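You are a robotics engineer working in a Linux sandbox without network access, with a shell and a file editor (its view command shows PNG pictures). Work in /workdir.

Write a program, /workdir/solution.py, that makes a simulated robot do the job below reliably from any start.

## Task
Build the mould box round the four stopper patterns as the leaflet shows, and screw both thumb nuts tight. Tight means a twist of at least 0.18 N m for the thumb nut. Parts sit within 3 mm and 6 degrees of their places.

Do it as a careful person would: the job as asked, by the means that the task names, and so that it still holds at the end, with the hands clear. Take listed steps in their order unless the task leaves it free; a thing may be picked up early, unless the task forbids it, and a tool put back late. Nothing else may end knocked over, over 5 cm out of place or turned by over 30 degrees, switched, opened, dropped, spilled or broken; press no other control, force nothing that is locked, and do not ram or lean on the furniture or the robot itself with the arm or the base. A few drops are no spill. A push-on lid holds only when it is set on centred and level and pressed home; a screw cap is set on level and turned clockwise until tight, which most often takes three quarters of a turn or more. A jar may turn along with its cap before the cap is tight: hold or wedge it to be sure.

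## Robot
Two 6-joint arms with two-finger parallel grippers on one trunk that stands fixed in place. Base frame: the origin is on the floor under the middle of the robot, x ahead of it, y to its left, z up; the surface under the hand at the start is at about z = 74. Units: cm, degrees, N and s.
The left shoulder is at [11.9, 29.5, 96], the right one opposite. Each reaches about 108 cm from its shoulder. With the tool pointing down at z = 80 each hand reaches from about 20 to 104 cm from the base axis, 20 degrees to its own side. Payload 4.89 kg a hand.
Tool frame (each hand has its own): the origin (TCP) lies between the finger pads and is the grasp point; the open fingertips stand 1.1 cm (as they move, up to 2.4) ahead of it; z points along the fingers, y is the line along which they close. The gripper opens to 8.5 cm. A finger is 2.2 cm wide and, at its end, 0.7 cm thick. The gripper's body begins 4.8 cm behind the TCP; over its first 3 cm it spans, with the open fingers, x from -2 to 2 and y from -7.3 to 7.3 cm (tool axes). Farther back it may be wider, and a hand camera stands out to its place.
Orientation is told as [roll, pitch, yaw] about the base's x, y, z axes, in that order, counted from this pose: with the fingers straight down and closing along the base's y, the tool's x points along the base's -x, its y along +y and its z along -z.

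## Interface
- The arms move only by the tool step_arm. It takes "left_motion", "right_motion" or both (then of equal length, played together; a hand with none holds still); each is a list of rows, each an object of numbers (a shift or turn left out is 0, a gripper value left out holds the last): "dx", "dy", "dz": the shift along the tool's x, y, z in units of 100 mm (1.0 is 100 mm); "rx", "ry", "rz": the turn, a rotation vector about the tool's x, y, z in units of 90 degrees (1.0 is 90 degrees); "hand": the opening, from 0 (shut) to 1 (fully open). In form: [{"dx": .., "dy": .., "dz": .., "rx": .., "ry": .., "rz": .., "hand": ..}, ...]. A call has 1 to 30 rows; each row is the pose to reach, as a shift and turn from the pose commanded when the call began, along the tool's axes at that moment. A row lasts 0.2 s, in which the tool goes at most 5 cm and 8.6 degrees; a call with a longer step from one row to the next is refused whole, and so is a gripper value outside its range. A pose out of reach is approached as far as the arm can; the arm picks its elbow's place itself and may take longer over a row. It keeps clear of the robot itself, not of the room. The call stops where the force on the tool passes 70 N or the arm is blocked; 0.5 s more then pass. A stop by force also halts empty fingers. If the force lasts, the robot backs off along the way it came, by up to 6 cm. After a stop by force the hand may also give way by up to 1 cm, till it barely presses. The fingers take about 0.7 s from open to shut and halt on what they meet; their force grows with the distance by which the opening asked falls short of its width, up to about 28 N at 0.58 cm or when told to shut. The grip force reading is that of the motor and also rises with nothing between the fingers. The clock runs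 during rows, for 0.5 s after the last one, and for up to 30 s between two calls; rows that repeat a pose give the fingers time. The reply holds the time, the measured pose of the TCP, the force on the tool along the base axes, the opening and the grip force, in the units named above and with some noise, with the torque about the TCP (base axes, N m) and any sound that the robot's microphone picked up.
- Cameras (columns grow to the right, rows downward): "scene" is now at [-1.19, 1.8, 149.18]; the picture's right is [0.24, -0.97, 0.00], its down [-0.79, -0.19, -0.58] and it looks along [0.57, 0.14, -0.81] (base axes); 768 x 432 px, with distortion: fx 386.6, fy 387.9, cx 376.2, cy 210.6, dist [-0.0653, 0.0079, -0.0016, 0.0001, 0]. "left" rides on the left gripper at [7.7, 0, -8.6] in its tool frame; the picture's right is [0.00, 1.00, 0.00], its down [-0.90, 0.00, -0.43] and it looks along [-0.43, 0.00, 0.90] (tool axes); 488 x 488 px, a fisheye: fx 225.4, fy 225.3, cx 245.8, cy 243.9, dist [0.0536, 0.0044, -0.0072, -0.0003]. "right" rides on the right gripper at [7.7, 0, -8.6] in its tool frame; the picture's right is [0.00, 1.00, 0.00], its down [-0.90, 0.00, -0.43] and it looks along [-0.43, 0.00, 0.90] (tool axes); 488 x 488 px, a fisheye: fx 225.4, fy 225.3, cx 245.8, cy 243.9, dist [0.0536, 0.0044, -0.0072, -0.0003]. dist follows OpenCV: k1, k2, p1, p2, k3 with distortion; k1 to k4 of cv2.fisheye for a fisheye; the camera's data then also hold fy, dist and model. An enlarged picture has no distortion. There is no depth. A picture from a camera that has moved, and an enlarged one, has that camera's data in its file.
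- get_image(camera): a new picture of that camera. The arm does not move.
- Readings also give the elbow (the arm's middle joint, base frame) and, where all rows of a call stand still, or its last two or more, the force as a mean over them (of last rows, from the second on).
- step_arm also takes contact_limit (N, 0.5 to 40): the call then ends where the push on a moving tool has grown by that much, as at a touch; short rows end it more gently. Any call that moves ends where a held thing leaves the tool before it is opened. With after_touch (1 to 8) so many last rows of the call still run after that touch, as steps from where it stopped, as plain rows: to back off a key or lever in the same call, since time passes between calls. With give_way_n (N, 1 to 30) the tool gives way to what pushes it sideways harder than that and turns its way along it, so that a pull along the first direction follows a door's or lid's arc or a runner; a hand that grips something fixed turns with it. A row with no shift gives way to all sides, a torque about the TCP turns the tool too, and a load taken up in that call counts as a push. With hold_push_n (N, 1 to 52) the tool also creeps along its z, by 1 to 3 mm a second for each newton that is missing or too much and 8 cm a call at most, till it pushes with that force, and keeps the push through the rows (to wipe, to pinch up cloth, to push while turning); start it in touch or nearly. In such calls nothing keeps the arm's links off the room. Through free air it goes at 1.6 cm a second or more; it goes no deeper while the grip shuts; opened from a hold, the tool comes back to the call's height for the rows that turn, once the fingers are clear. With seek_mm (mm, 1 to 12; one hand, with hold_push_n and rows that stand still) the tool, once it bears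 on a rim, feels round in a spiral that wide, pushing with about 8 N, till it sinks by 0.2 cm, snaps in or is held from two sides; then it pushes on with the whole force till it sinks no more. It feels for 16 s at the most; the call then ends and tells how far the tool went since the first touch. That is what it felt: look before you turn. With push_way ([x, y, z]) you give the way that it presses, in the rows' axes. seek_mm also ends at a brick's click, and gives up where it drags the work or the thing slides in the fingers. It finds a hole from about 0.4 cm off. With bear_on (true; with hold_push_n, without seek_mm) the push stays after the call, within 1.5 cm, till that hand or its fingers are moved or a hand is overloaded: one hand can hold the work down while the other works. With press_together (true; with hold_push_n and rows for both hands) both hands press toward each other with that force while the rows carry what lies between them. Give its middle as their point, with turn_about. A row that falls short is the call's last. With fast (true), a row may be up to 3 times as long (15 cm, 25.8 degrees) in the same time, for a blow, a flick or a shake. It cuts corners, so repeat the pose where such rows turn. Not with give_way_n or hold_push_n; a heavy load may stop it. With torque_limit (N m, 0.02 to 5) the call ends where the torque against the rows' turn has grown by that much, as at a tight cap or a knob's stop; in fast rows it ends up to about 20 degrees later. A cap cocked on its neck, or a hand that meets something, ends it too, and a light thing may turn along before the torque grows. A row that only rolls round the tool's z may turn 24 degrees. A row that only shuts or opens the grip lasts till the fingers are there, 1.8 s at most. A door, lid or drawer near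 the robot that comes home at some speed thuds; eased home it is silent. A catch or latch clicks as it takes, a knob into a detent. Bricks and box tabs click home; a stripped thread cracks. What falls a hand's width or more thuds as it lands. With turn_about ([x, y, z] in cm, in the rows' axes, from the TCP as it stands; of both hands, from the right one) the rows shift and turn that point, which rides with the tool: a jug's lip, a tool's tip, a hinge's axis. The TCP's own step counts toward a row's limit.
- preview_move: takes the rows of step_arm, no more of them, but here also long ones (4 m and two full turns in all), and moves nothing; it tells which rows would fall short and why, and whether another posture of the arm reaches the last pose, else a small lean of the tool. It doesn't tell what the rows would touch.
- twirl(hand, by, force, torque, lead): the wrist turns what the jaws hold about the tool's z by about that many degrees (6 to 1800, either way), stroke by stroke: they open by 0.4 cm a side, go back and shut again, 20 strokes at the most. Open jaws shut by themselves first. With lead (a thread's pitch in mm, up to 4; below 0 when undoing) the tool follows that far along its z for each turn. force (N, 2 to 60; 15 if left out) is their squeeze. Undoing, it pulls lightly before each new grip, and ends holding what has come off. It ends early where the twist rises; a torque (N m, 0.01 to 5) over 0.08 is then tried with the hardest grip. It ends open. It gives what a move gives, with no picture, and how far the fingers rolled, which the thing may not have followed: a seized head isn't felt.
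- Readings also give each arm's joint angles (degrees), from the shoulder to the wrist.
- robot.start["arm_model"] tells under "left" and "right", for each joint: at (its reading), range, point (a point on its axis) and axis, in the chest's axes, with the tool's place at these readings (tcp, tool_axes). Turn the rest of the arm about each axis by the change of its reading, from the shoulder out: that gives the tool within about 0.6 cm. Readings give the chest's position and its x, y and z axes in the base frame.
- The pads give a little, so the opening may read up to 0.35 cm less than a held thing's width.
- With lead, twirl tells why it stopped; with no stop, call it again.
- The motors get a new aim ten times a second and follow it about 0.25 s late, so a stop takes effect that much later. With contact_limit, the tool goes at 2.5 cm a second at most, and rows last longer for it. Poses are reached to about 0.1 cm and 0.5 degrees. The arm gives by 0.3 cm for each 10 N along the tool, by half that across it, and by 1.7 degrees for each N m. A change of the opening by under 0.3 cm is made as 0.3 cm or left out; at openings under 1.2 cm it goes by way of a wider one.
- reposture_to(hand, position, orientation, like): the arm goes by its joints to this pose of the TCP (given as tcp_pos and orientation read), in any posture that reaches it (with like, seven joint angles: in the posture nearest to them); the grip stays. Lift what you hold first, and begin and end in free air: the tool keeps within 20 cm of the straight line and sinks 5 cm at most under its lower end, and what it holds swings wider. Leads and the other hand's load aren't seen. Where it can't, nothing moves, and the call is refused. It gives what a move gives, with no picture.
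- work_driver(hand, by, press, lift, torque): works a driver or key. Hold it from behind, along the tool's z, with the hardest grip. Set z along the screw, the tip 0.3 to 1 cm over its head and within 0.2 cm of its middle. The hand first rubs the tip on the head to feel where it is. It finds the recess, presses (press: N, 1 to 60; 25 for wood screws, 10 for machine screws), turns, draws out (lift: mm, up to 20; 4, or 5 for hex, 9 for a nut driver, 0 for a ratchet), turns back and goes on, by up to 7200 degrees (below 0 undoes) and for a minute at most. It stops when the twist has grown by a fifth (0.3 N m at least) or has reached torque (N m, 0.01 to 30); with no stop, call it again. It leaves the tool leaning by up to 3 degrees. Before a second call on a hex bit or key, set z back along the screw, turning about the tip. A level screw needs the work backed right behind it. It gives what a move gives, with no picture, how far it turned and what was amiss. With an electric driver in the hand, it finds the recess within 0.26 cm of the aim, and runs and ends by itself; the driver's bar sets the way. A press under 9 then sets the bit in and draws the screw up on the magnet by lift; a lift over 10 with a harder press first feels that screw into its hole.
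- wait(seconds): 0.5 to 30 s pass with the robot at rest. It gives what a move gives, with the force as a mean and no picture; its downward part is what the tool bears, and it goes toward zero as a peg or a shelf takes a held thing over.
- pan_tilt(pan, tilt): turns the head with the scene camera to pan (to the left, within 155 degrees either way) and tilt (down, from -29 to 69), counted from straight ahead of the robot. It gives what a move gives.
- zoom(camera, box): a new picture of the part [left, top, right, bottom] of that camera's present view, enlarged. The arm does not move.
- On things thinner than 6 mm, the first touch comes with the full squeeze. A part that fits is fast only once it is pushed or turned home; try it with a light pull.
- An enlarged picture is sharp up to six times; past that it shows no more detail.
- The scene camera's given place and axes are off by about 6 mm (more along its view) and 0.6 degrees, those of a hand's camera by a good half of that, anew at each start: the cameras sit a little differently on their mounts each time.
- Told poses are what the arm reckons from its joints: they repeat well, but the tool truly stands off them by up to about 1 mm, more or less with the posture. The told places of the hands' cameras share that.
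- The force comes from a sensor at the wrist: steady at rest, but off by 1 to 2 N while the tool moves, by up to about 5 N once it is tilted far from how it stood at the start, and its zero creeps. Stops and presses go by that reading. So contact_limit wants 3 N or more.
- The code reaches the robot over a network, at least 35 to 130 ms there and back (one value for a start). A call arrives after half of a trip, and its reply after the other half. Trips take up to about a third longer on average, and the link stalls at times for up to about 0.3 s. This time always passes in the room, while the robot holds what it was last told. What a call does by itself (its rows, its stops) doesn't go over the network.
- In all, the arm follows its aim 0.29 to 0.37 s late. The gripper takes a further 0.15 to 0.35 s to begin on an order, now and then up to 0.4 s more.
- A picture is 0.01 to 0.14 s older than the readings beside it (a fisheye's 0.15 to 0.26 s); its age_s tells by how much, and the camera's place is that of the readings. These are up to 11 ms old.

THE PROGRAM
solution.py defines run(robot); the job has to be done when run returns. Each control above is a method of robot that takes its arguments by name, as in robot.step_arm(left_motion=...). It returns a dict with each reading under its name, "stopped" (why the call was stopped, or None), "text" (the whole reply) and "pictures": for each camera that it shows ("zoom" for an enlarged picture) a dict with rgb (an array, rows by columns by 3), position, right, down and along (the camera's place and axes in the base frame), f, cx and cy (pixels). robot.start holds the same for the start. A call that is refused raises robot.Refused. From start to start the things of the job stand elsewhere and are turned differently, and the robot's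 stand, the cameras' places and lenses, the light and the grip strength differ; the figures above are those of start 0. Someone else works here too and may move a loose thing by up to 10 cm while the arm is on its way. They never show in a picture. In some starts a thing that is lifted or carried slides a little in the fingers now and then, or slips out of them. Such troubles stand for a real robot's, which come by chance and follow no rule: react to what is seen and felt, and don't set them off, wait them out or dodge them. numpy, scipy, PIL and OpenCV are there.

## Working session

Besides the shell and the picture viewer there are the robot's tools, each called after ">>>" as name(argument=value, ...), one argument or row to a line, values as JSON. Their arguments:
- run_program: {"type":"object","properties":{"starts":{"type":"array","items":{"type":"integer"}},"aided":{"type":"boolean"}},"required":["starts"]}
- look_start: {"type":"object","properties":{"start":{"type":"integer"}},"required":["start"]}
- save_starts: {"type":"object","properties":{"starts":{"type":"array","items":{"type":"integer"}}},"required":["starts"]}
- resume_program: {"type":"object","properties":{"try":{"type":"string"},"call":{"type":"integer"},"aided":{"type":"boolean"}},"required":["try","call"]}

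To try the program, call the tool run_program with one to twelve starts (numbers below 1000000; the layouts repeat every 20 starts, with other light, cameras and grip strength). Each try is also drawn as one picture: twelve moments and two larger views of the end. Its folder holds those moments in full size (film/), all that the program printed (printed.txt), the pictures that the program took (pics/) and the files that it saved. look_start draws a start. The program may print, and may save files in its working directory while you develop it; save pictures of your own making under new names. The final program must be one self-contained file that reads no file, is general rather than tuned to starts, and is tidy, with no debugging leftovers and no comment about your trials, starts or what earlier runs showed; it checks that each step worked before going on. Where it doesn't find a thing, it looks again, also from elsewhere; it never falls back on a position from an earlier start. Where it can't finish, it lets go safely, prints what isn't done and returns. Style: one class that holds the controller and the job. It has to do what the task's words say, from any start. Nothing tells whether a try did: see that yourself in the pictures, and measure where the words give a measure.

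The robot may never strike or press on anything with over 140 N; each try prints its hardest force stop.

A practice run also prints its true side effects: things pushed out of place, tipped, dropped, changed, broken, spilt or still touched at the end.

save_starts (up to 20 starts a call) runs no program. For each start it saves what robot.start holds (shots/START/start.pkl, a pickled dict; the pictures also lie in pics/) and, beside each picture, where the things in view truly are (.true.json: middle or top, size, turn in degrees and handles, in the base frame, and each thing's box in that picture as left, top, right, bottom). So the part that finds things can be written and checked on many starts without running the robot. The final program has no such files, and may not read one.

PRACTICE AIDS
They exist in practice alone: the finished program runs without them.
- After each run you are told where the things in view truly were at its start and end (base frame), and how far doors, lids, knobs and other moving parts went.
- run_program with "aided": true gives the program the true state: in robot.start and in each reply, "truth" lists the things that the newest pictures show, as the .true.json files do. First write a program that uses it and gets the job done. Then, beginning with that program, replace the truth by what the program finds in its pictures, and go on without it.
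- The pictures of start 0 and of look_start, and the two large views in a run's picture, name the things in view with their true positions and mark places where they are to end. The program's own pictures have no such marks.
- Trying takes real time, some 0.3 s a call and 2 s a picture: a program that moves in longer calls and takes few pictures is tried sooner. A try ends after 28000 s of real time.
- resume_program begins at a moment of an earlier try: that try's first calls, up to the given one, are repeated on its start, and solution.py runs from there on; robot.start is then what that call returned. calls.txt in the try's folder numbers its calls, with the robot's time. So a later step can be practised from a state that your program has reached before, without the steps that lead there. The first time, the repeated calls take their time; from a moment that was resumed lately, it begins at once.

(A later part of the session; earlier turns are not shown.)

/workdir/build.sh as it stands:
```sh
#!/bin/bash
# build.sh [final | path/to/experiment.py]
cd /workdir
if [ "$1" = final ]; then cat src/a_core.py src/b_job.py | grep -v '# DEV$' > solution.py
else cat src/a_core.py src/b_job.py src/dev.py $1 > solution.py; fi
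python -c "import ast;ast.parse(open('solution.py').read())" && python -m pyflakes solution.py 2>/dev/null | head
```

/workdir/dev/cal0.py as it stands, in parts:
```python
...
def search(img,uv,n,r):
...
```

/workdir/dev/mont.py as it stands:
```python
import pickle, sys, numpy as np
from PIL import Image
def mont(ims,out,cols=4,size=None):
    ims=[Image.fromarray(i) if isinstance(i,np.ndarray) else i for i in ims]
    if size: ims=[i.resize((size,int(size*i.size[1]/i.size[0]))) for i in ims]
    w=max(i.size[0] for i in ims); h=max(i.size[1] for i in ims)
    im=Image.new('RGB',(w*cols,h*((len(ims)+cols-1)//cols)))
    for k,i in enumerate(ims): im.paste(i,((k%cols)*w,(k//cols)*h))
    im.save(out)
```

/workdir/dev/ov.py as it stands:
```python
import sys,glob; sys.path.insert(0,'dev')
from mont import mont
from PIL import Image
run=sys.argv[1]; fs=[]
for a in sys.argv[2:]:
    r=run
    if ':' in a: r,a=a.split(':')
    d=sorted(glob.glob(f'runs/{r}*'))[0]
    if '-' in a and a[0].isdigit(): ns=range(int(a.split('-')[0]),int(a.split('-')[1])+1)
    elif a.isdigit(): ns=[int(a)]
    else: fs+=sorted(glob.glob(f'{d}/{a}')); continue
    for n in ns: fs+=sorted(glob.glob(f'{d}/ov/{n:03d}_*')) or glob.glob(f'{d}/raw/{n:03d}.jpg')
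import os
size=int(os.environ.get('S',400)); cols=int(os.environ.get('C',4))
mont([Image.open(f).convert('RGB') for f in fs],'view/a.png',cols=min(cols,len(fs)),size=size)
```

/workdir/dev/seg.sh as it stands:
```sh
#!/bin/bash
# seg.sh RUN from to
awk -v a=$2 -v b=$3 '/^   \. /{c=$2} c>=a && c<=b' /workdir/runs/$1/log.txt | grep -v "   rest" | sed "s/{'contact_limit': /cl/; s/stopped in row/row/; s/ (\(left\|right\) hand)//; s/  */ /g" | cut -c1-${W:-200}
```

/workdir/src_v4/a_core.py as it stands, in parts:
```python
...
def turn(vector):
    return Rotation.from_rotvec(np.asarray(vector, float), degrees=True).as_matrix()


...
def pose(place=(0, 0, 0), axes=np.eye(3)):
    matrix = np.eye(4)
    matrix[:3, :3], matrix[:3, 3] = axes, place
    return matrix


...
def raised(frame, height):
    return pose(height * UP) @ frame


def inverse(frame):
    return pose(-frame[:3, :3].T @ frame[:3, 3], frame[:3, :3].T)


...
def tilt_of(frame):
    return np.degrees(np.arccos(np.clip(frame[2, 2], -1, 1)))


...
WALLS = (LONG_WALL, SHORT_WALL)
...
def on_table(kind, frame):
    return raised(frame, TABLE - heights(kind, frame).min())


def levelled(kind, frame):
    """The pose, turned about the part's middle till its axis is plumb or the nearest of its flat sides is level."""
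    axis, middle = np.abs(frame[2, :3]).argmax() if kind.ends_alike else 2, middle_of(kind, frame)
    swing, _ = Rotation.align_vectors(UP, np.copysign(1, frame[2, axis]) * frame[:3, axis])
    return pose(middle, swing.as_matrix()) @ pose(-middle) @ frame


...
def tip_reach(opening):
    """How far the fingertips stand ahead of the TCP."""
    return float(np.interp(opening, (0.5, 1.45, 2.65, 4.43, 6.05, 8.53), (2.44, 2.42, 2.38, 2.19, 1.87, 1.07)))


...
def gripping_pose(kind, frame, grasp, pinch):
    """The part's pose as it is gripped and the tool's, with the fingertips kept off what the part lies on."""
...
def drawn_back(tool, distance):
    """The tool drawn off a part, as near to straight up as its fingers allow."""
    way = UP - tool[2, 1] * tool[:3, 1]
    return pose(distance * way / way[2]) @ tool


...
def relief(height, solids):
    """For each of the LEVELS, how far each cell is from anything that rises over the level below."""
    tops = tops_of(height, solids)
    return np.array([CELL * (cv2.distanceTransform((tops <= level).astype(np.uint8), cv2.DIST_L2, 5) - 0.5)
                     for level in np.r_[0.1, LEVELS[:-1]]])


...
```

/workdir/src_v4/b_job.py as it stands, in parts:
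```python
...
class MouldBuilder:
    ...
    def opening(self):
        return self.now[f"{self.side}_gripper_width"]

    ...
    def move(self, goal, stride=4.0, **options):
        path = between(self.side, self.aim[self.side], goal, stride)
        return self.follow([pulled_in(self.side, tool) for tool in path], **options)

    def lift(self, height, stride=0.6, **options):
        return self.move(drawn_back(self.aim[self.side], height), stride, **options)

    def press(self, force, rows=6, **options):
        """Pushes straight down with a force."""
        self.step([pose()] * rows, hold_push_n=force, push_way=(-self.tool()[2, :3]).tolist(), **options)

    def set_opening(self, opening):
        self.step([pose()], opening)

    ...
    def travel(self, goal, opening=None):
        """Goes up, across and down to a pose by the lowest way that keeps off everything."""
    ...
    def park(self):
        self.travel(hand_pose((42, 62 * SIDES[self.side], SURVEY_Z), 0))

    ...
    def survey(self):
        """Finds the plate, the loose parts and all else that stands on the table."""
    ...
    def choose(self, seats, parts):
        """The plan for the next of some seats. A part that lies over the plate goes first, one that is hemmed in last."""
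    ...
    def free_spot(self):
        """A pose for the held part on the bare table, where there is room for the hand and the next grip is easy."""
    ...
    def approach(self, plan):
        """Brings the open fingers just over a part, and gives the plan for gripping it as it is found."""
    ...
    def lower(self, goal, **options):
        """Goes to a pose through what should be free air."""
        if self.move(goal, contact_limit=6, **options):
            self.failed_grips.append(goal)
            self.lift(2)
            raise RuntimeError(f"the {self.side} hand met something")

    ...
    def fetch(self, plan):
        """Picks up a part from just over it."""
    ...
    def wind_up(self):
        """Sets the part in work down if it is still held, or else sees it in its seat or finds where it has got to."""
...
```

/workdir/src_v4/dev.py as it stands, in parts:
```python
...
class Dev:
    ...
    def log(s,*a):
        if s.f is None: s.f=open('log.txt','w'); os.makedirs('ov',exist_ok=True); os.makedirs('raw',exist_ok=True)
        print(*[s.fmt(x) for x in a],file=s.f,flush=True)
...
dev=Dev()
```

```bash
cd /workdir && cat > dev/t41.py <<'E'
import glob,re,sys
for r in sorted(glob.glob('runs/'+sys.argv[1])):
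    L=[l for l in open(r+'/log.txt').read().split('\n') if not l.startswith('   rest')]; edge=None
    for i,l in enumerate(L):
        if l.startswith('plan'): edge=l if 'edge True' in l and 'wall' in l else None
        if edge and "'contact_limit': 4}" in l:
            S=[x for x in L[i:i+14] if x.startswith('   . ')][:5]; o=[]
            for x in S:
                m=re.search(r'\. (\d+) (\w) t\d+ n(\d+) .*?\[(\S+),(\S+),(\S+)\] \[(\S+)\] e (\S+) F \[\S+,\S+,(\S+)\] M (\S+) w (\S+) (\S+)',x)
                o.append(f'n{m[3]} z{m[6]} F{m[9]} w{m[11]} g{m[12]}'+(' T' if 'touch' in x else ' LEFT' if 'left the tool' in x else ''))
            print(r[5:],S[0].split()[1],edge.split()[1][0],'|'.join(o)); edge=None
E
python dev/t41.py '01[34]*'; grep -n "def feel_ground" -A8 src_v3/b_job.py;  grep -n "def fetch" -A26 src_v3/b_job.py
```

```text
013_start11 1034 l n13 z77.63 F2.2 w7.53 g0.20 T|n5 z78.1 F0.5 w7.41 g0.00|n1 z78.43 F6.5 w5.05 g1.40|n1 z78.44 F-0.3 w5.92 g0.00|n6 z81.05 F-1. w5.92 g0.10
013_start13 871 s n13 z76.43 F2.3 w7.45 g0.00 T|n5 z76.94 F0.8 w7.45 g0.00|n1 z77.08 F5. w5.04 g0.90|n1 z77.09 F1. w5.85 g0.00|n6 z79.89 F0.7 w5.85 g0.10
013_start13 899 s n13 z76.42 F2.3 w7.45 g0.30 T|n5 z76.85 F0.9 w7.45 g0.10|n1 z77.12 F7.7 w5.07 g0.90|n1 z77.13 F1.3 w5.91 g0.00|n6 z79.87 F0.7 w5.91 g0.10
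013_start13 927 s n13 z76.46 F2.7 w7.45 g0.00 T|n5 z76.94 F0.8 w7.45 g0.10|n1 z77.07 F4.8 w5.04 g0.20|n1 z77.07 F0.8 w5.85 g0.00|n6 z79.87 F0.9 w5.85 g0.10
013_start14 803 s n13 z76.99 F-0.2 w7.40 g0.10 T|n5 z77.43 F-1.5 w7.40 g0.10|n1 z77.47 F-1.5 w6.00 g28.80|n6 z80.45 F-1.7 w6.00 g28.70|n24 z105.19 F-0.8 w6.00 g28.60
013_start14 984 l n13 z79.51 F-0.7 w7.47 g0.10 T|n5 z79.87 F-2.7 w7.47 g0.00|n1 z79.87 F-2.8 w4.95 g0.00|n1 z79.87 F-2.6 w5.75 g0.10|n7 z82.83 F-3.2 w5.75 g0.10
013_start14 1036 l n13 z79.4 F-1.2 w7.45 g0.00 T|n5 z79.74 F-3.1 w7.45 g0.00|n1 z79.74 F-3.2 w5.05 g0.00|n1 z79.74 F-3.2 w5.85 g0.00|n7 z82.72 F-3.4 w5.85 g0.20
013_start14 1064 l n13 z79.36 F-1.3 w7.45 g0.10 T|n5 z79.71 F-3.4 w7.45 g0.10|n1 z79.71 F-3.5 w5.05 g0.00|n1 z79.71 F-3.5 w5.85 g0.10|n7 z82.75 F-3.6 w5.85 g0.10
013_start19 600 l n13 z75.57 F1.2 w7.40 g0.00 T|n5 z76.03 F-0.1 w7.40 g0.10|n1 z76.22 F5.6 w5.88 g34.60|n6 z77.21 F0. w5.04 g0.00 LEFT|n3 z86.55 F-0.2 w5.04 g0.20
013_start19 679 l n13 z75.53 F1.8 w7.44 g0.10 T|n5 z76.02 F0. w7.44 g0.00|n1 z76.04 F0. w6.00 g30.30|n6 z79. F0.2 w6.00 g30.30|n23 z105.42 F-1.1 w6.00 g30.30
013_start7 559 l n13 z77.24 F0.5 w7.43 g0.00 T|n5 z77.67 F-0.2 w7.43 g0.00|n1 z77.68 F-0.3 w5.04 g0.10|n1 z77.67 F-0.3 w5.83 g0.00|n6 z80.67 F-0.4 w5.83 g0.20
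013_start7 587 l n13 z77.24 F1.4 w7.43 g0.10 T|n5 z77.64 F-0.5 w7.43 g0.10|n1 z77.65 F-0.1 w5.04 g0.20|n1 z77.65 F-0.5 w5.83 g0.10|n6 z80.7 F-0.7 w5.83 g0.00
013_start7 615 l n13 z77.31 F1. w7.43 g0.10 T|n5 z77.74 F-0.5 w7.43 g0.10|n1 z77.74 F-0.3 w5.04 g0.10|n1 z77.74 F-0.3 w5.83 g0.10|n6 z80.73 F-0.4 w5.83 g0.00
014_start0 630 l n13 z77.32 F1. w7.48 g1.10 T|n5 z77.8 F-0.7 w7.48 g0.10|n1 z77.83 F-0.1 w5.96 g23.70|n6 z80.81 F-1.3 w5.96 g23.80|n19 z85.76 F-0.7 w4.96 g0.10 LEFT
014_start0 658 l n13 z77.1 F0.1 w7.43 g0.00|n6 z77.79 F-0.8 w7.43 g0.10|n1 z77.98 F0.9 w5.04 g0.10 LEFT|n1 z78.03 F1.1 w5.84 g0.80|n6 z80.96 F-0.6 w5.84 g0.10
014_start0 685 l n13 z77.09 F0.4 w7.43 g0.10|n6 z77.8 F-0.9 w7.43 g0.20|n1 z77.96 F5.5 w5.00 g0.80|n1 z77.98 F1.7 w5.80 g0.10|n6 z80.78 F-0.5 w5.80 g0.00
014_start0 712 l n13 z77.27 F0.4 w7.43 g0.40 T|n5 z77.78 F-0.6 w7.43 g0.00|n1 z77.79 F-0.1 w6.01 g24.20|n6 z80.75 F-0.6 w6.01 g24.20|n19 z105.3 F-0.1 w6.01 g24.40
014_start1 501 l n13 z75.46 F1.1 w7.42 g0.20 T|n5 z75.96 F-0.2 w7.42 g0.10|n1 z75.97 F0.2 w6.01 g26.40|n6 z78.78 F-0.6 w5.00 g0.10 LEFT|n2 z86.44 F0. w5.00 g0.00
014_start1 528 l n13 z75.43 F3.9 w7.45 g0.80|n6 z75.94 F-0.5 w7.42 g0.10|n1 z75.94 F-0.5 w6.01 g27.20|n6 z78.88 F-1.2 w6.01 g26.10|n16 z90.8 F-0.4 w5.00 g0.10 LEFT
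014_start1 555 l n13 z75.44 F1. w7.45 g0.30 T|n5 z75.97 F-0.5 w7.42 g0.10|n1 z76.44 F10.9 w5.04 g4.60|n1 z76.45 F-0.5 w5.87 g0.10|n6 z78.94 F-0.5 w5.87 g0.10
014_start1 583 l n13 z75.42 F0.3 w7.42 g0.10 T|n5 z75.9 F-1. w7.42 g0.00|n1 z76.2 F6.6 w5.80 g23.20|n6 z76.98 F-0.5 w4.93 g0.10 LEFT|n21 z107.98 F-0.8 w4.93 g0.10
014_start15 737 s n13 z75.45 F2.4 w7.44 g0.30|n6 z75.95 F-0.7 w7.44 g0.00|n1 z75.96 F-0.8 w6.01 g31.70|n6 z78.98 F-1. w6.01 g31.80|n22 z105.31 F1. w6.01 g31.50
014_start16 602 l n13 z75.48 F0.8 w7.39 g0.00 T|n5 z75.98 F0. w7.39 g0.10|n1 z76.02 F0.8 w6.00 g31.90|n6 z78.94 F-1.4 w6.00 g31.80|n15 z105.39 F-1.5 w6.00 g32.00
014_start17 655 l n13 z77.07 F0.5 w7.39 g0.00|n6 z77.8 F-0.1 w7.39 g0.00|n1 z77.81 F0.3 w6.01 g22.40|n6 z80.75 F-1. w6.01 g22.50|n24 z105.4 F0.2 w6.01 g22.70
014_start4 658 s n13 z77.28 F0.8 w7.38 g0.30 T|n5 z77.79 F-1.1 w7.38 g0.00|n1 z78.28 F0.2 w4.83 g0.80 LEFT|n1 z78.28 F-1.3 w5.63 g0.10|n6 z81.2 F-1.1 w5.63 g0.10
014_start4 685 s n13 z77.25 F0.3 w7.46 g0.70 T|n5 z77.69 F-0.5 w7.46 g0.20|n1 z77.73 F-0.5 w5.98 g29.20|n6 z80.7 F-1.3 w5.98 g28.80|n25 z102.07 F-2.4 w5.98 g29.70
014_start4 735 s n13 z75.65 F0.3 w7.49 g0.30 T|n5 z76.14 F-0.7 w7.49 g0.10|n1 z76.3 F2.5 w5.00 g0.10|n1 z76.12 F0.1 w5.81 g0.70|n6 z79.13 F-1. w5.81 g0.00
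014_start4 762 s n13 z75.49 F1.7 w7.38 g0.70|n6 z75.96 F-1. w7.38 g0.00|n1 z76.42 F10.6 w4.87 g7.40|n1 z76.45 F-0.9 w5.67 g0.00|n6 z78.97 F-0.9 w5.67 g0.10
014_start4 789 s n13 z75.51 F0.5 w7.38 g0.30 T|n5 z75.91 F-0.9 w7.38 g0.00|n1 z76.45 F11. w4.97 g8.90|n1 z76.48 F-1. w5.81 g0.10|n6 z78.96 F-1.2 w5.81 g0.00
014_start5 882 l n13 z75.46 F0.1 w7.44 g0.20 T|n5 z75.92 F-0.9 w7.44 g0.10|n1 z75.91 F-1. w6.01 g18.70|n6 z78.96 F-1.3 w6.01 g18.10|n13 z105.35 F-2. w6.01 g18.30
014_start9 583 l n13 z75.55 F1.7 w7.41 g0.00 T|n5 z76.04 F0. w7.41 g0.00|n1 z76.04 F0. w6.01 g28.40|n6 z79.01 F-0.5 w6.01 g28.60|n14 z105.54 F2. w6.01 g28.60
453:    def feel_ground(self, width):
454-        """Sets the open fingers so that their tips, which advance as they close to a width, end just off the ground."""
455-        tool = self.aim[self.side]
456-        if self.move(tool @ pose((0, 0, 1.0)), stride=0.08, contact_limit=4):
457-            tool = self.tool() @ pose((0, 0, tip_reach(self.opening()) - tip_reach(width) - 0.04))
458-        self.move(tool, stride=0.2, rest=2)
459-
460-    def fetch(self, plan):
461-        """Picks up a part from just over it."""
460:    def fetch(self, plan):
461-        """Picks up a part from just over it."""
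462-        kind, grasp = plan.part.kind, plan.grasp
463-        frame, tool = gripping_pose(kind, plan.part.pose, grasp, plan.pinch)
464-        if np.linalg.norm((self.tool() - tool)[:3, 3]) > 2.5:
465-            self.lower(drawn_back(tool, 1.0), stride=0.5)
466-        self.lower(tool, stride=0.3, rest=2)
467-        if grasp.edgewise:
468-            self.feel_ground(grasp.width)
469-        self.set_opening(grasp.width - 1 if grasp.edgewise else 0)
470-        if abs(self.opening() - grasp.width) > 0.25:
471-            self.failed_grips.append(tool)
472-            self.release()
473-            raise LookupError(f"the fingers missed the {kind.name}")
474-        grip = inverse(plan.pinch)
475-        grip[[0, 2], 3] = (inverse(self.tool()) @ frame)[[0, 2], 3]
476-        self.hold(grip, grasp.width, grasp.edgewise, askew=tilt_of(frame) > 1)
477-        if self.lift(3, contact_limit=20):
478-            self.release()
479-            raise RuntimeError(f"the {kind.name} is stuck")
480-        dev.lifted(self)  # DEV
481-
482-    def release(self):
483-        """Opens the fingers a little and draws them off."""
484-        self.held = None
485-        self.set_opening(self.opening() + 0.8)
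486-        self.lift(3)
```

```bash
cd /workdir && dev/seg.sh 014_start7 285 311; dev/seg.sh 014_start7 328 335; grep -E "^(plan|located|DROP)" runs/014_start7/log.txt | tail -8 | cut -c1-250; S=330 C=4 python dev/ov.py 014_start7 117-120,125-130 2>&1 | tail -1
```

```text
 . 286 r t503 n11 cl6} [60.93,-3.24,76.68] [0.,0.,176.4] e [-0.03,0.02,-0.04] F [0.5,-0.1,-0.1] M [0.,0.03,0.02] w 2.75 0.10 
 . 287 r t504 n1 [60.92,-3.24,76.68] [0.,0.,176.4] e [-0.03,0.01,-0.03] F [0.5,-0.1,-0.1] M [-0.01,0.03,0.02] w 1.37 32.10 
 fit held #113 locating dome [61.36,-3.24,74.02] yaw 176.31 d [0.01,-0.,0.] [-0.01,0.,0.01] q 0.00 sup 0.77
 fit held #113 locating dome [61.38,-3.25,74.04] yaw 176.31 d [-0.02,0.,0.02] [0.01,0.39,0.] q 0.00 sup 0.84
 . 289 r t506 n6 cl20} [60.97,-3.26,79.66] [0.,0.,176.4] e [0.03,-0.02,-0.04] F [0.8,0.,-0.7] M [-0.01,0.07,0.] w 1.37 31.90 
 . 290 r t512 n24 [55.85,1.53,88.68] [0.,-0.1,14.2] e [0.,-0.02,0.03] F [0.8,-0.3,-0.6] M [0.04,0.07,0.03] w 1.37 32.10 
 . 291 r t514 n6 [55.4,2.02,88.75] [-0.1,-0.1,-1.] e [0.04,0.01,0.05] F [0.8,-0.3,-0.7] M [0.03,0.06,0.02] w 1.37 32.00 
 fit plate #114 base plate [52.25,5.5,74.01] yaw 88.80 d [0.03,0.04,-0.01] [0.,-0.,0.04] q 0.00 sup 0.99
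 fit held #115 locating dome [54.93,2.01,86.09] yaw -1.08 d [-0.01,0.,0.01] [-0.09,0.14,-0.] q 0.00 sup 0.79
 . 294 r t515 n1 [55.3,1.99,88.75] [-0.1,-0.1,-1.] e [-0.03,-0.05,-0.] F [0.8,-0.4,-0.7] M [0.05,0.07,0.02] w 1.37 31.90 
 . 295 r t520 n12 cl6} [55.28,2.04,79.94] [-0.1,-0.1,-1.] e [-0.05,0.,-0.06] F [0.9,0.4,-0.6] M [-0.08,0.1,0.03] w 1.37 32.20 
 fit plate #116 base plate [52.24,5.47,74.02] yaw 88.81 d [-0.03,0.01,0.01] [0.,-0.,0.] q 0.00 sup 0.96
 fit held #117 locating dome [54.85,2.04,77.27] yaw -1.07 d [0.02,0.,-0.03] [-0.17,-0.53,-0.] q 0.00 sup 0.93
 . 298 r t521 n3 cl6} [55.31,2.05,79.74] [-0.1,-0.1,-1.5] e [-0.01,0.04,0.04] F [0.6,0.2,-0.3] M [-0.03,0.04,0.03] w 1.37 32.20 
 . 299 r t524 n10 cl5} [55.31,2.04,78.82] [-0.1,-0.1,-1.5] e [-0.01,0.03,0.02] F [0.7,-0.4,-0.3] M [0.01,0.05,0.03] w 1.37 31.90 
 . 300 r t526 n10 cl6} [55.3,2.03,78.51] [-0.1,-0.1,-1.5] e [-0.02,0.02,0.61] F [0.8,-0.1,-0.1] M [-0.01,0.04,0.03] w 1.37 31.80 STOP row 8: touch 
touch: left 0.01 of 0.70
 . 301 r t528 n6 {'hold_push_n': 8} [55.31,2.03,78.5] [0.,0.,-1.5] e [0.01,0.,-0.01] F [-1.4,-1.8,9.1] M [-0.03,0.15,0.04] w 1.37 31.90 
pressed: left -0.00 off [0.01,0.02,0.]
 . 302 r t530 n1 [55.31,2.02,78.5] [-0.1,-0.1,-1.5] e [0.,-0.01,0.] F [0.6,0.,0.1] M [-0.04,0.05,0.03] w 2.20 0.20 
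 . 303 r t532 n6 [55.32,2.01,81.11] [-0.1,-0.1,-1.5] e [0.01,-0.02,-0.39] F [0.7,-0.4,-0.6] M [0.03,0.07,-0.01] w 2.20 0.10 
 . 304 r t534 n8 [55.35,1.99,89.49] [0.,0.3,-1.] e [0.04,-0.04,-0.08] F [0.6,0.,-0.9] M [-0.03,0.04,0.01] w 2.20 0.20 
 fit seated #118 locating dome [54.85,2.06,75.81] yaw 178.81 d [0.04,-0.04,-0.01] [-0.14,-0.5,-0.] q 0.00 sup 0.98
===== locating dome [3.4,-2.72]
plan locating dome right [65.8,-12.,74.71] pitch 0 slant 0 edge False steps 0 room 0.30 cost 4.20 direct False ROUGH w 1.38 open 2.58 shift 0 base 2.45 z [-0.01,-0.06,-1.] y [0.09,0.99,-0.06]
 . 306 r t537 n9 [66.44,-11.88,87.87] [-3.2,0.,-5.2] e [0.05,-0.07,-0.13] F [0.6,-0.2,-0.5] M [0.,0.07,0.01] w 2.59 0.00 
 fit part #119 locating dome [64.94,-11.91,74.73] yaw 84.76 d [0.01,0.,0.02] [-0.,0.08,-0.] q 0.91 sup 1.00
 . 308 r t542 n12 cl6} [66.41,-11.84,78.88] [-3.2,0.,-5.2] e [-0.,-0.04,-0.02] F [0.7,0.,-0.5] M [-0.03,0.06,0.03] w 2.59 0.00 
 fit part #120 locating dome [64.92,-11.95,74.73] yaw 85.15 d [-0.04,-0.,-0.02] [-0.02,0.39,-0.01] q 0.00 sup 0.96
 . 310 r t544 n9 cl6} [66.4,-11.85,77.66] [-3.1,0.,-5.2] e [0.03,0.09,0.73] F [0.9,0.1,-0.3] M [-0.01,0.06,0.02] w 2.59 0.30 STOP row 7: touch 
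 . 311 r t546 n4 [66.33,-11.7,79.69] [-3.1,0.,-5.2] e [-0.08,0.04,0.03] F [0.5,-0.3,-1.2] M [0.01,0.04,0.01] w 2.59 0.10 
TROUBLE RuntimeError('the right hand met something')
 . 329 r t576 n21 [67.31,-12.61,89.07] [1.6,-0.1,159.3] e [0.01,0.08,-0.02] F [0.9,-0.3,-0.5] M [0.02,0.08,0.03] w 2.56 0.00 
 . 330 r t578 n6 [66.4,-11.96,87.94] [2.,0.1,174.6] e [0.03,-0.06,-0.01] F [0.8,-0.2,-0.5] M [0.,0.08,0.03] w 2.56 0.00 
 fit part #129 locating dome [64.96,-11.9,74.72] yaw 84.33 d [-0.01,0.,0.05] [0.,-0.08,0.] q 0.91 sup 1.00
 . 332 r t583 n12 cl6} [66.4,-11.94,78.88] [2.,0.1,174.6] e [-0.01,-0.04,0.04] F [0.8,-0.4,-0.3] M [0.04,0.09,0.03] w 2.56 0.10 
 fit part #130 locating dome [64.95,-11.94,74.72] yaw 84.93 d [-0.04,-0.,-0.01] [-0.02,0.61,-0.01] q 0.93 sup 0.97
 . 334 r t585 n9 cl6} [66.45,-11.9,77.63] [2.,0.,174.6] e [0.05,0.09,0.7] F [0.5,-0.5,0.5] M [0.04,0.07,0.01] w 2.56 0.00 STOP row 7: touch 
 . 335 r t587 n4 [66.38,-11.92,79.62] [2.,0.1,174.6] e [-0.08,-0.09,-0.01] F [0.9,-0.2,-0.6] M [0.,0.09,-0.01] w 2.56 0.00 
TROUBLE RuntimeError('the right hand met something')
located locating dome [125, 126, 127, 128] [65.8,-11.98,74.71] tilt 90.64 yaw 84.41 scores 0.99
plan locating dome right [65.8,-11.98,74.71] pitch 0 slant 0 edge False steps 0 room 0.30 cost 5.17 direct False ROUGH w 1.38 open 2.58 shift 0 base 2.44 z [-0.,-0.03,-1.] y [-0.1,-0.99,0.03]
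located locating dome [131, 132, 133, 134] [65.78,-11.98,74.69] tilt 91.41 yaw 81.84 scores 0.75 0.14 0.12
located locating dome [135, 136, 137, 138] [65.8,-11.97,74.7] tilt 92.01 yaw 84.29 scores 0.99
plan locating dome right [65.8,-11.97,74.7] pitch 0 slant 0 edge False steps 0 room 0.32 cost 8.07 direct False ROUGH w 1.38 open 2.58 shift 0 base 2.43 z [0.,0.,-1.] y [0.1,1.,0.]
located locating dome [141, 142, 143, 144] [65.77,-11.96,74.68] tilt 90.38 yaw 80.62 scores 0.95 0.05
located locating dome [145, 146, 147, 148] [65.8,-11.99,74.72] tilt 91.11 yaw 84.14 scores 0.99
plan locating dome right [65.8,-11.99,74.72] pitch 0 slant 0 edge False steps 0 room 0.33 cost 9.03 direct False ROUGH w 1.38 open 2.58 shift 0 base 2.43 z [-0.,-0.01,-1.] y [-0.1,-0.99,0.01]
ValueError: invalid literal for int() with base 10: '120,125'
```

View /workdir/view/a.png

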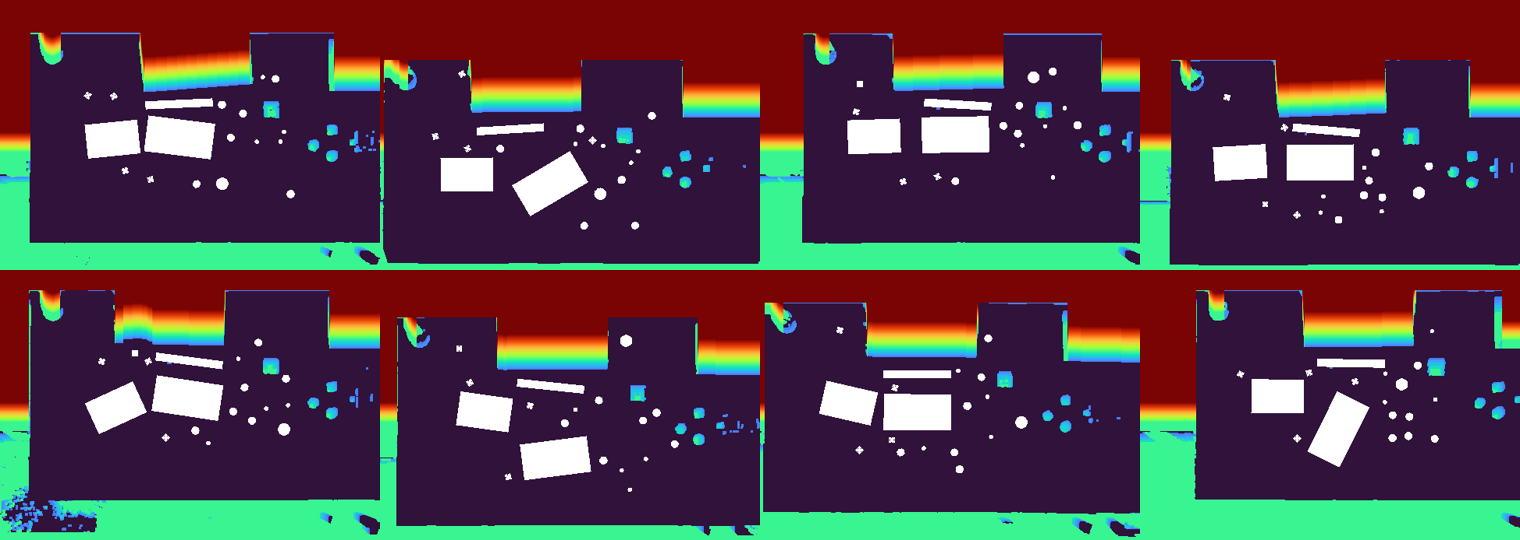

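```bash
cd /workdir && S=330 C=4 python dev/ov.py 014_start7 125-128 119-120 2>&1 | tail -1; cat dev/ov.py | head -20
```

```text
import sys,glob; sys.path.insert(0,'dev')
from mont import mont
from PIL import Image
run=sys.argv[1]; fs=[]
for a in sys.argv[2:]:
    r=run
    if ':' in a: r,a=a.split(':')
    d=sorted(glob.glob(f'runs/{r}*'))[0]
    if '-' in a and a[0].isdigit(): ns=range(int(a.split('-')[0]),int(a.split('-')[1])+1)
    elif a.isdigit(): ns=[int(a)]
    else: fs+=sorted(glob.glob(f'{d}/{a}')); continue
    for n in ns: fs+=sorted(glob.glob(f'{d}/ov/{n:03d}_*')) or glob.glob(f'{d}/raw/{n:03d}.jpg')
import os
size=int(os.environ.get('S',400)); cols=int(os.environ.get('C',4))
mont([Image.open(f).convert('RGB') for f in fs],'view/a.png',cols=min(cols,len(fs)),size=size)
```

View /workdir/view/a.png

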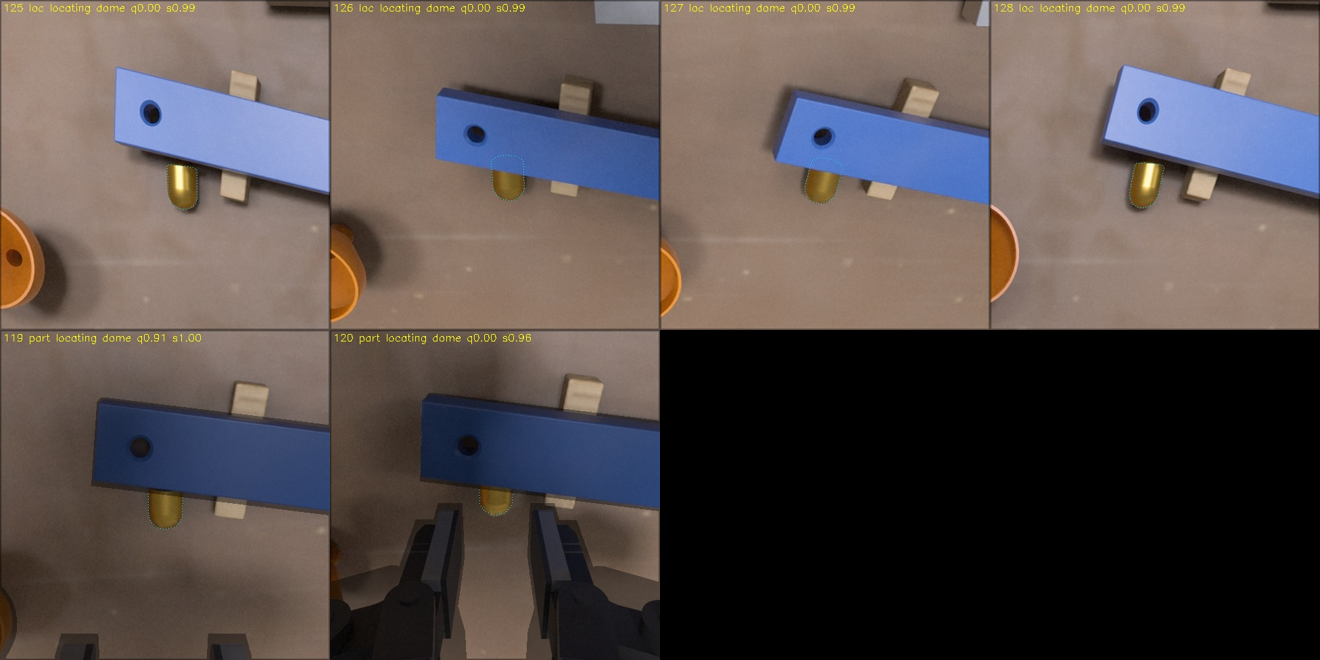

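```bash
cd /workdir && dev/seg.sh 014_start16 800 805; grep -E "^(plan|located|DROP)" runs/014_start17/log.txt | tail -9 | cut -c1-200;  S=300 C=5 python dev/ov.py 014_start16 283-285 014_start17:313-316 014_start17:323-324 014_start10:196-198 014_start10:251-252 014_start10:258
```

```text
 . 801 r t1650 n9 [74.26,-42.57,101.01] [0.,0.,0.2] e [-0.01,0.05,0.01] F [-0.8,0.6,0.3] M [-0.08,-0.1,0.01] w 8.48 0.20 
located thumb nut [280, 281, 282, 283] [58.31,-33.58,74.62] tilt 180.00 yaw 2.73 scores 0.89
===== thumb nut [11.2,0.]
plan thumb nut right [58.31,-33.58,74.62] pitch -180.00 slant -45 edge False steps 1 room 2.25 cost 22.53 direct False
 . 803 r t1656 n11 [59.09,-33.95,87.91] [0.1,45.1,-27.2] e [0.07,-0.01,0.06] F [-0.3,0.5,-0.2] M [-0.01,0.04,0.07] w 4.19 0.10 
 fit part #284 thumb nut [58.27,-33.59,75.32] yaw 2.73 d [-0.05,0.01,-0.] [0.,-0.,-0.] q 0.31 sup 0.88
 . 805 r t1661 n12 cl6} [59.01,-33.95,78.63] [0.1,45.1,-27.2] e [0.04,0.,-0.03] F [0.2,0.6,-0.1] M [0.,0.07,0.1] w 4.16 0.10 
 fit part #285 thumb nut [58.27,-33.62,75.32] yaw 2.73 d [0.01,0.03,0.] [-0.,0.,0.] q 0.17 sup 0.75
TROUBLE LookupError('the thumb nut is not where it was')
located clamp bar [321, 322, 323, 324] [76.69,19.46,74.76] tilt 13.19 yaw 88.95 scores 0.81 0.60 0.54
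plan clamp bar left [76.69,19.46,74.76] pitch -0.10 slant 0 edge False steps 0 room -0.15 cost 27.58 direct True
located clamp bar [326, 327, 328, 329] [76.7,19.44,74.74] tilt 11.31 yaw 88.93 scores 0.83 0.52 0.52
located clamp bar [330, 331, 332, 333] none scores 0.64 0.58 0.54
located clamp bar [334, 335, 336, 337] [76.76,19.42,74.48] tilt 0.00 yaw 89.16 scores 0.87 0.44 0.43
plan clamp bar left [76.76,19.42,74.48] pitch -0.00 slant -30 edge False steps 0 room -0.15 cost 30.00 direct True
located clamp bar [340, 341, 342, 343] [76.75,19.44,74.49] tilt 0.00 yaw 88.92 scores 0.94 0.63 0.54
located clamp bar [344, 345, 346, 347] [76.69,19.44,74.73] tilt 8.61 yaw 88.95 scores 0.80 0.56 0.53
plan clamp bar left [76.69,19.44,74.73] pitch -0.19 slant -30 edge False steps 0 room -0.15 cost 30.25 direct True
```

View /workdir/view/a.png

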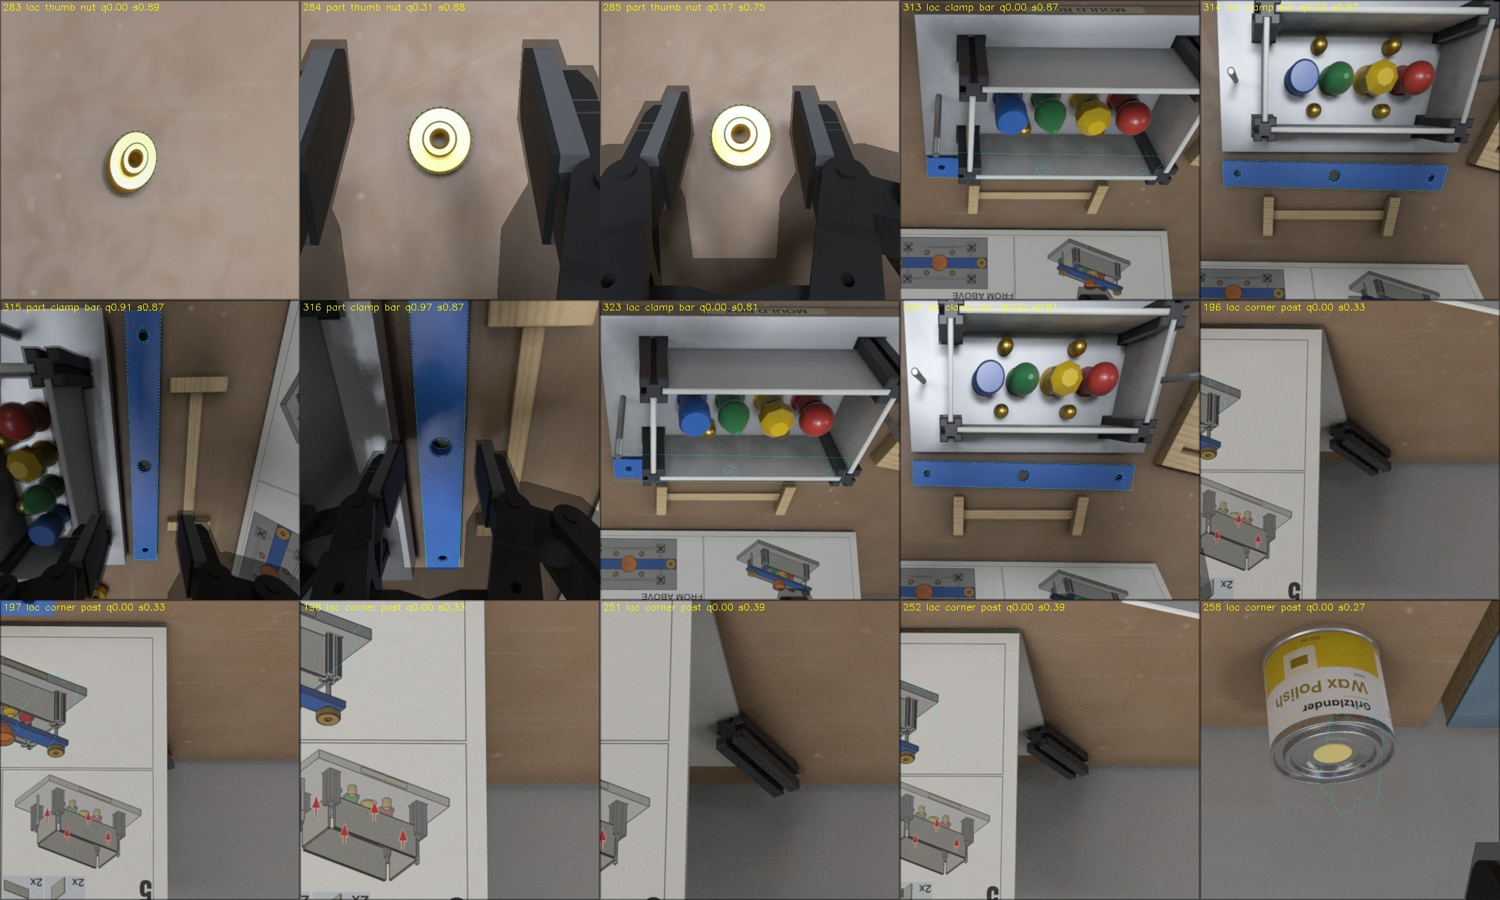

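```bash
cd /workdir && cat > dev/x_edge.py <<'E'


import random
def experiment(b):
    rng=random.Random(1)
    b.survey()
    kind=WALLS[int(b.now['time']*100)%2]
    seats=[s for s in b.seats if s.kind is kind]
    plan=b.approach(b.choose(seats,b.parts)); b.fetch(plan)
    frame=b.free_spot(); T=frame@inverse(b.held.grip)
    b.travel(raised(T,12)); 
    T=raised(frame@pose(axes=turn((35,0,0)))@inverse(b.held.grip),.5); b.move(T,stride=1,rest=2)
    b.held=None; b.set_opening(5); b.lift(4); b.work.trail=frame[:3,3]; b.wind_up()
    for trial in range(36):
        mode='ABCD'[trial%4]
        try:
            part=[p for p in b.parts if p.kind is kind and tilt_of(p.pose)>45][0]
            part.pose=on_table(kind,levelled(kind,part.pose))
            b.failed_grips=[]
            plan=b.approach(b.plan(seats[0],part,b.relief(part))); g=plan.grasp
            frame,tool=gripping_pose(kind,part.pose,g,plan.pinch)
            tool=tool@pose((0,rng.uniform(-.25,.25),0))
            b.lower(drawn_back(tool,.3),stride=.3,rest=2)
            if mode=='D': b.move(raised(tool,.1),rest=1); b.set_opening(6.55)
            touched=b.move(tool@pose((0,0,.9)),stride=.08,contact_limit=4); z0=b.tool()[2,3]; w0=b.opening()
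            if mode=='D': b.press(3,rows=4)
            else: b.move(b.tool()@pose((0,0,tip_reach(b.opening())-tip_reach(6)+dict(A=-.04,B=.1,C=.25)[mode])),stride=.2,rest=2)
            z1=b.tool()[2,3]; b.set_opening(5); z2=b.tool()[2,3]; w=b.opening(); F=b.now[b.side+'_ft_force'][2]; w2=0; d=np.zeros(3)
            if w>5.6:
                b.lift(1.5); w2=b.opening()
                b.move(raised(b.tool(),-1.3),stride=.3,rest=1)
            dev.log('TRIAL',mode,kind.name,bool(touched),'z0',z0,'w0',w0,'z1',z1,'dz',z2-z1,'w',w,'F',F,'w2',w2,'g',b.now[b.side+'_gripper_force'])
            b.set_opening(7.2); b.lift(3); b.parts.append(part); b.work=None
        except (RuntimeError,LookupError) as e:
            dev.log('TROUBLE',repr(e))
            if b.work: b.wind_up()
    b.park()
E
./build.sh dev/x_edge.py
```

```text
(no output)
```

>>> run_program(
  starts=[16,17,10,4],
)

```text
start 16: the program ran to its end; ended at 487 s after 268 calls; force stops 0; side effects: none; picture: runs/015_start16/film.png
truly, at the start (base frame, cm): mould box base middle [64.5, 7.0, 78.8], turned -175.0 degrees; ball stopper pattern middle [60.0, -6.8, 76.2], turned -55.0 degrees; faceted stopper pattern middle [57.7, -15.8, 76.2], turned 119.0 degrees; pointed stopper pattern middle [63.9, -22.4, 76.5], turned -27.0 degrees; drum stopper pattern middle [52.7, -28.2, 76.0], turned 52.0 degrees; locating dome middle [76.5, -19.2, 74.9], turned -105.0 degrees; locating dome middle [87.8, -32.9, 74.9], turned -88.0 degrees; locating dome middle [89.0, -24.8, 74.9], turned 32.0 degrees; locating dome middle [88.2, -19.6, 74.9], turned 22.0 degrees; corner post middle [93.1, 33.7, 77.5], turned -54.0 degrees; corner post middle [76.7, 45.1, 77.5], turned 19.0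 degrees; corner post middle [54.4, 20.5, 77.5], turned 141.0 degrees; corner post middle [64.3, 24.3, 77.5], turned 105.0 degrees; long wall middle [68.8, 27.0, 77.5], turned -90.0 degrees; long wall middle [73.2, 27.0, 77.5], turned -90.0 degrees; short wall middle [77.6, 31.8, 77.5], turned -90.0 degrees
truly, at the end (base frame, cm): mould box base middle [64.5, 7.0, 78.8], turned -175.0 degrees; ball stopper pattern middle [60.0, -6.8, 76.2], turned -55.0 degrees; faceted stopper pattern middle [57.7, -15.8, 76.2], turned 119.0 degrees; pointed stopper pattern middle [63.9, -22.4, 76.5], turned -27.0 degrees; drum stopper pattern middle [52.7, -28.2, 76.0], turned 52.0 degrees; locating dome middle [76.5, -19.2, 74.9], turned -105.0 degrees; locating dome middle [87.8, -32.9, 74.9], turned -88.0 degrees; locating dome middle [89.0, -24.8, 74.9], turned 32.0 degrees; locating dome middle [88.2, -19.6, 74.9], turned 22.0 degrees; corner post middle [93.1, 33.7, 77.5], turned -54.0 degrees; corner post middle [76.7, 45.1, 77.5], turned 19.0 degrees; corner post middle [51.9, 16.5, 75.0], turned 135.0 degrees; corner post middle [64.5, 23.5, 77.5], turned 101.0 degrees; long wall middle [56.3, 27.0, 74.2], turned 6.0 degrees; long wall middle [73.2, 27.0, 77.5], turned -90.0 degrees; short wall middle [77.6, 31.8, 77.5], turned -90.0 degrees
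EXC AttributeError("'types.SimpleNamespace' object has no attribute 'part'")

start 17: the program ran to its end; ended at 1351 s after 699 calls; force stops 0; side effects: none; picture: runs/015_start17/film.png
truly, at the start (base frame, cm): mould box base middle [67.0, 19.5, 78.8], turned -90.0 degrees; ball stopper pattern middle [95.4, -7.5, 76.2], turned 70.0 degrees; faceted stopper pattern middle [51.4, 25.8, 76.2], turned -107.0 degrees; pointed stopper pattern middle [80.4, -5.1, 76.5], turned -115.0 degrees; drum stopper pattern middle [51.4, 5.3, 76.0], turned 134.0 degrees; locating dome middle [72.9, -7.4, 74.9], turned 159.0 degrees; locating dome middle [53.0, 16.9, 74.9], turned -169.0 degrees; locating dome middle [57.6, -9.0, 74.9], turned -178.0 degrees; locating dome middle [82.8, 3.9, 74.9], turned 72.0 degrees; corner post middle [76.3, 28.0, 77.5], turned -10.0 degrees; corner post middle [52.4, 41.8, 77.5], turned -139.0 degrees; corner post middle [98.7, 49.4, 77.5], turned -19.0 degrees; corner post middle [56.2, 29.3, 77.5], turned -174.0 degrees; long wall middle [66.2, 47.0, 77.5], turned -103.0 degrees; long wall middle [70.5, 46.0, 77.5], turned -103.0 degrees; short wall middle [75.8, 49.7, 77.5], turned -103.0 degrees
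truly, at the end (base frame, cm): mould box base middle [67.0, 19.5, 78.8], turned -90.0 degrees; ball stopper pattern middle [95.4, -7.5, 76.2], turned 70.0 degrees; faceted stopper pattern middle [51.4, 25.8, 76.2], turned -107.0 degrees; pointed stopper pattern middle [80.4, -5.1, 76.5], turned -115.0 degrees; drum stopper pattern middle [51.4, 5.3, 76.0], turned 134.0 degrees; locating dome middle [72.9, -7.4, 74.9], turned 159.0 degrees; locating dome middle [53.0, 16.9, 74.9], turned -169.0 degrees; locating dome middle [57.6, -9.0, 74.9], turned -178.0 degrees; locating dome middle [82.8, 3.9, 74.9], turned 72.0 degrees; corner post middle [76.3, 28.0, 77.5], turned -10.0 degrees; corner post middle [52.4, 41.8, 77.5], turned -139.0 degrees; corner post middle [98.7, 49.4, 77.5], turned -19.0 degrees; corner post middle [56.2, 29.3, 77.5], turned -174.0 degrees; long wall middle [39.4, 21.1, 74.2], turned -173.0 degrees; long wall middle [70.5, 46.0, 77.5], turned -103.0 degrees; short wall middle [75.8, 49.7, 77.5], turned -103.0 degrees

start 10: the program ran to its end; ended at 1186 s after 609 calls; force stops 0; side effects: none; picture: runs/015_start10/film.png
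truly, at the start (base frame, cm): mould box base middle [71.1, 1.2, 78.8], turned -87.0 degrees; ball stopper pattern middle [53.8, -31.2, 76.2], turned -79.0 degrees; faceted stopper pattern middle [52.9, -38.4, 76.2], turned 161.0 degrees; pointed stopper pattern middle [67.6, -25.7, 76.5], turned -119.0 degrees; drum stopper pattern middle [81.2, -24.7, 76.0], turned 73.0 degrees; locating dome middle [80.3, -14.4, 74.9], turned 17.0 degrees; locating dome middle [81.0, -9.6, 74.9], turned 14.0 degrees; locating dome middle [76.8, -19.2, 74.9], turned -136.0 degrees; corner post middle [103.5, 25.8, 77.5], turned -24.0 degrees; corner post middle [91.1, 30.7, 77.5], turned -82.0 degrees; corner post middle [61.3, 35.2, 77.5], turned -121.0 degrees; corner post middle [58.2, -5.3, 77.5], turned 156.0 degrees; long wall middle [71.2, 29.4, 77.5], turned -110.0 degrees; long wall middle [75.4, 27.9, 77.5], turned -110.0 degrees; short wall middle [81.1, 30.9, 77.5], turned -110.0 degrees; short wall middle [77.9, 21.9, 77.5], turned -110.0 degrees
truly, at the end (base frame, cm): mould box base middle [71.1, 1.2, 78.8], turned -87.0 degrees; ball stopper pattern middle [53.8, -31.2, 76.2], turned -79.0 degrees; faceted stopper pattern middle [52.9, -38.4, 76.2], turned 161.0 degrees; pointed stopper pattern middle [67.6, -25.7, 76.5], turned -119.0 degrees; drum stopper pattern middle [81.2, -24.7, 76.0], turned 73.0 degrees; locating dome middle [80.3, -14.4, 74.9], turned 17.0 degrees; locating dome middle [81.0, -9.6, 74.9], turned 14.0 degrees; locating dome middle [76.8, -19.2, 74.9], turned -136.0 degrees; corner post middle [103.5, 25.8, 77.5], turned -24.0 degrees; corner post middle [91.1, 30.7, 77.5], turned -82.0 degrees; corner post middle [61.3, 35.2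, 77.5], turned -121.0 degrees; corner post middle [58.2, -5.3, 77.5], turned 156.0 degrees; long wall middle [48.4, 29.1, 74.2], turned -177.0 degrees; long wall middle [75.4, 27.9, 77.5], turned -110.0 degrees; short wall middle [81.1, 30.9, 77.5], turned -110.0 degrees; short wall middle [77.9, 21.9, 77.5], turned -110.0 degrees
EXC AttributeError("'types.SimpleNamespace' object has no attribute 'part'")

start 4: the program ran to its end; ended at 774 s after 419 calls; force stops 0; side effects: none; picture: runs/015_start4/film.png
truly, at the start (base frame, cm): mould box base middle [67.0, 14.5, 78.8], turned -90.0 degrees; ball stopper pattern middle [63.4, -26.0, 76.2], turned 3.0 degrees; faceted stopper pattern middle [50.9, 17.7, 76.2], turned -168.0 degrees; pointed stopper pattern middle [59.7, -1.6, 76.5], turned -158.0 degrees; drum stopper pattern middle [80.5, -9.0, 76.0], turned 69.0 degrees; locating dome middle [81.4, -1.2, 74.9], turned 103.0 degrees; locating dome middle [68.2, -16.9, 74.9], turned 20.0 degrees; locating dome middle [74.8, -1.8, 74.9], turned 72.0 degrees; locating dome middle [87.5, -17.5, 74.9], turned -84.0 degrees; corner post middle [95.9, 45.8, 77.5], turned -136.0 degrees; corner post middle [51.4, 33.3, 77.5], turned 70.0 degrees; corner post middle [76.4, 5.8, 77.5], turned -178.0 degrees; corner post middle [86.7, 41.8, 77.5], turned 158.0 degrees; long wall middle [68.0, 40.4, 77.5], turned -78.0 degrees; long wall middle [72.3, 41.3, 77.5], turned -78.0 degrees; short wall middle [75.6, 46.9, 77.5], turned -78.0 degrees
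truly, at the end (base frame, cm): mould box base middle [67.0, 14.5, 78.8], turned -90.0 degrees; ball stopper pattern middle [63.4, -26.0, 76.2], turned 3.0 degrees; faceted stopper pattern middle [50.9, 17.7, 76.2], turned -168.0 degrees; pointed stopper pattern middle [59.7, -1.6, 76.5], turned -158.0 degrees; drum stopper pattern middle [80.5, -9.0, 76.0], turned 69.0 degrees; locating dome middle [81.4, -1.2, 74.9], turned 103.0 degrees; locating dome middle [68.2, -16.9, 74.9], turned 20.0 degrees; locating dome middle [74.8, -1.8, 74.9], turned 72.0 degrees; locating dome middle [87.5, -17.5, 74.9], turned -84.0 degrees; corner post middle [95.9, 45.8, 77.5], turned -136.0 degrees; corner post middle [51.4, 33.3, 77.5], turned 70.0 degrees; corner post middle [76.4, 5.8, 77.5], turned -178.0 degrees; corner post middle [86.7, 41.8, 77.5], turned 158.0 degrees; long wall middle [68.0, 40.4, 77.5], turned -78.0 degrees; long wall middle [44.4, 24.4, 74.2], turned 2.0 degrees; short wall middle [75.6, 46.9, 77.5], turned -78.0 degrees
EXC AttributeError("'types.SimpleNamespace' object has no attribute 'part'")
```

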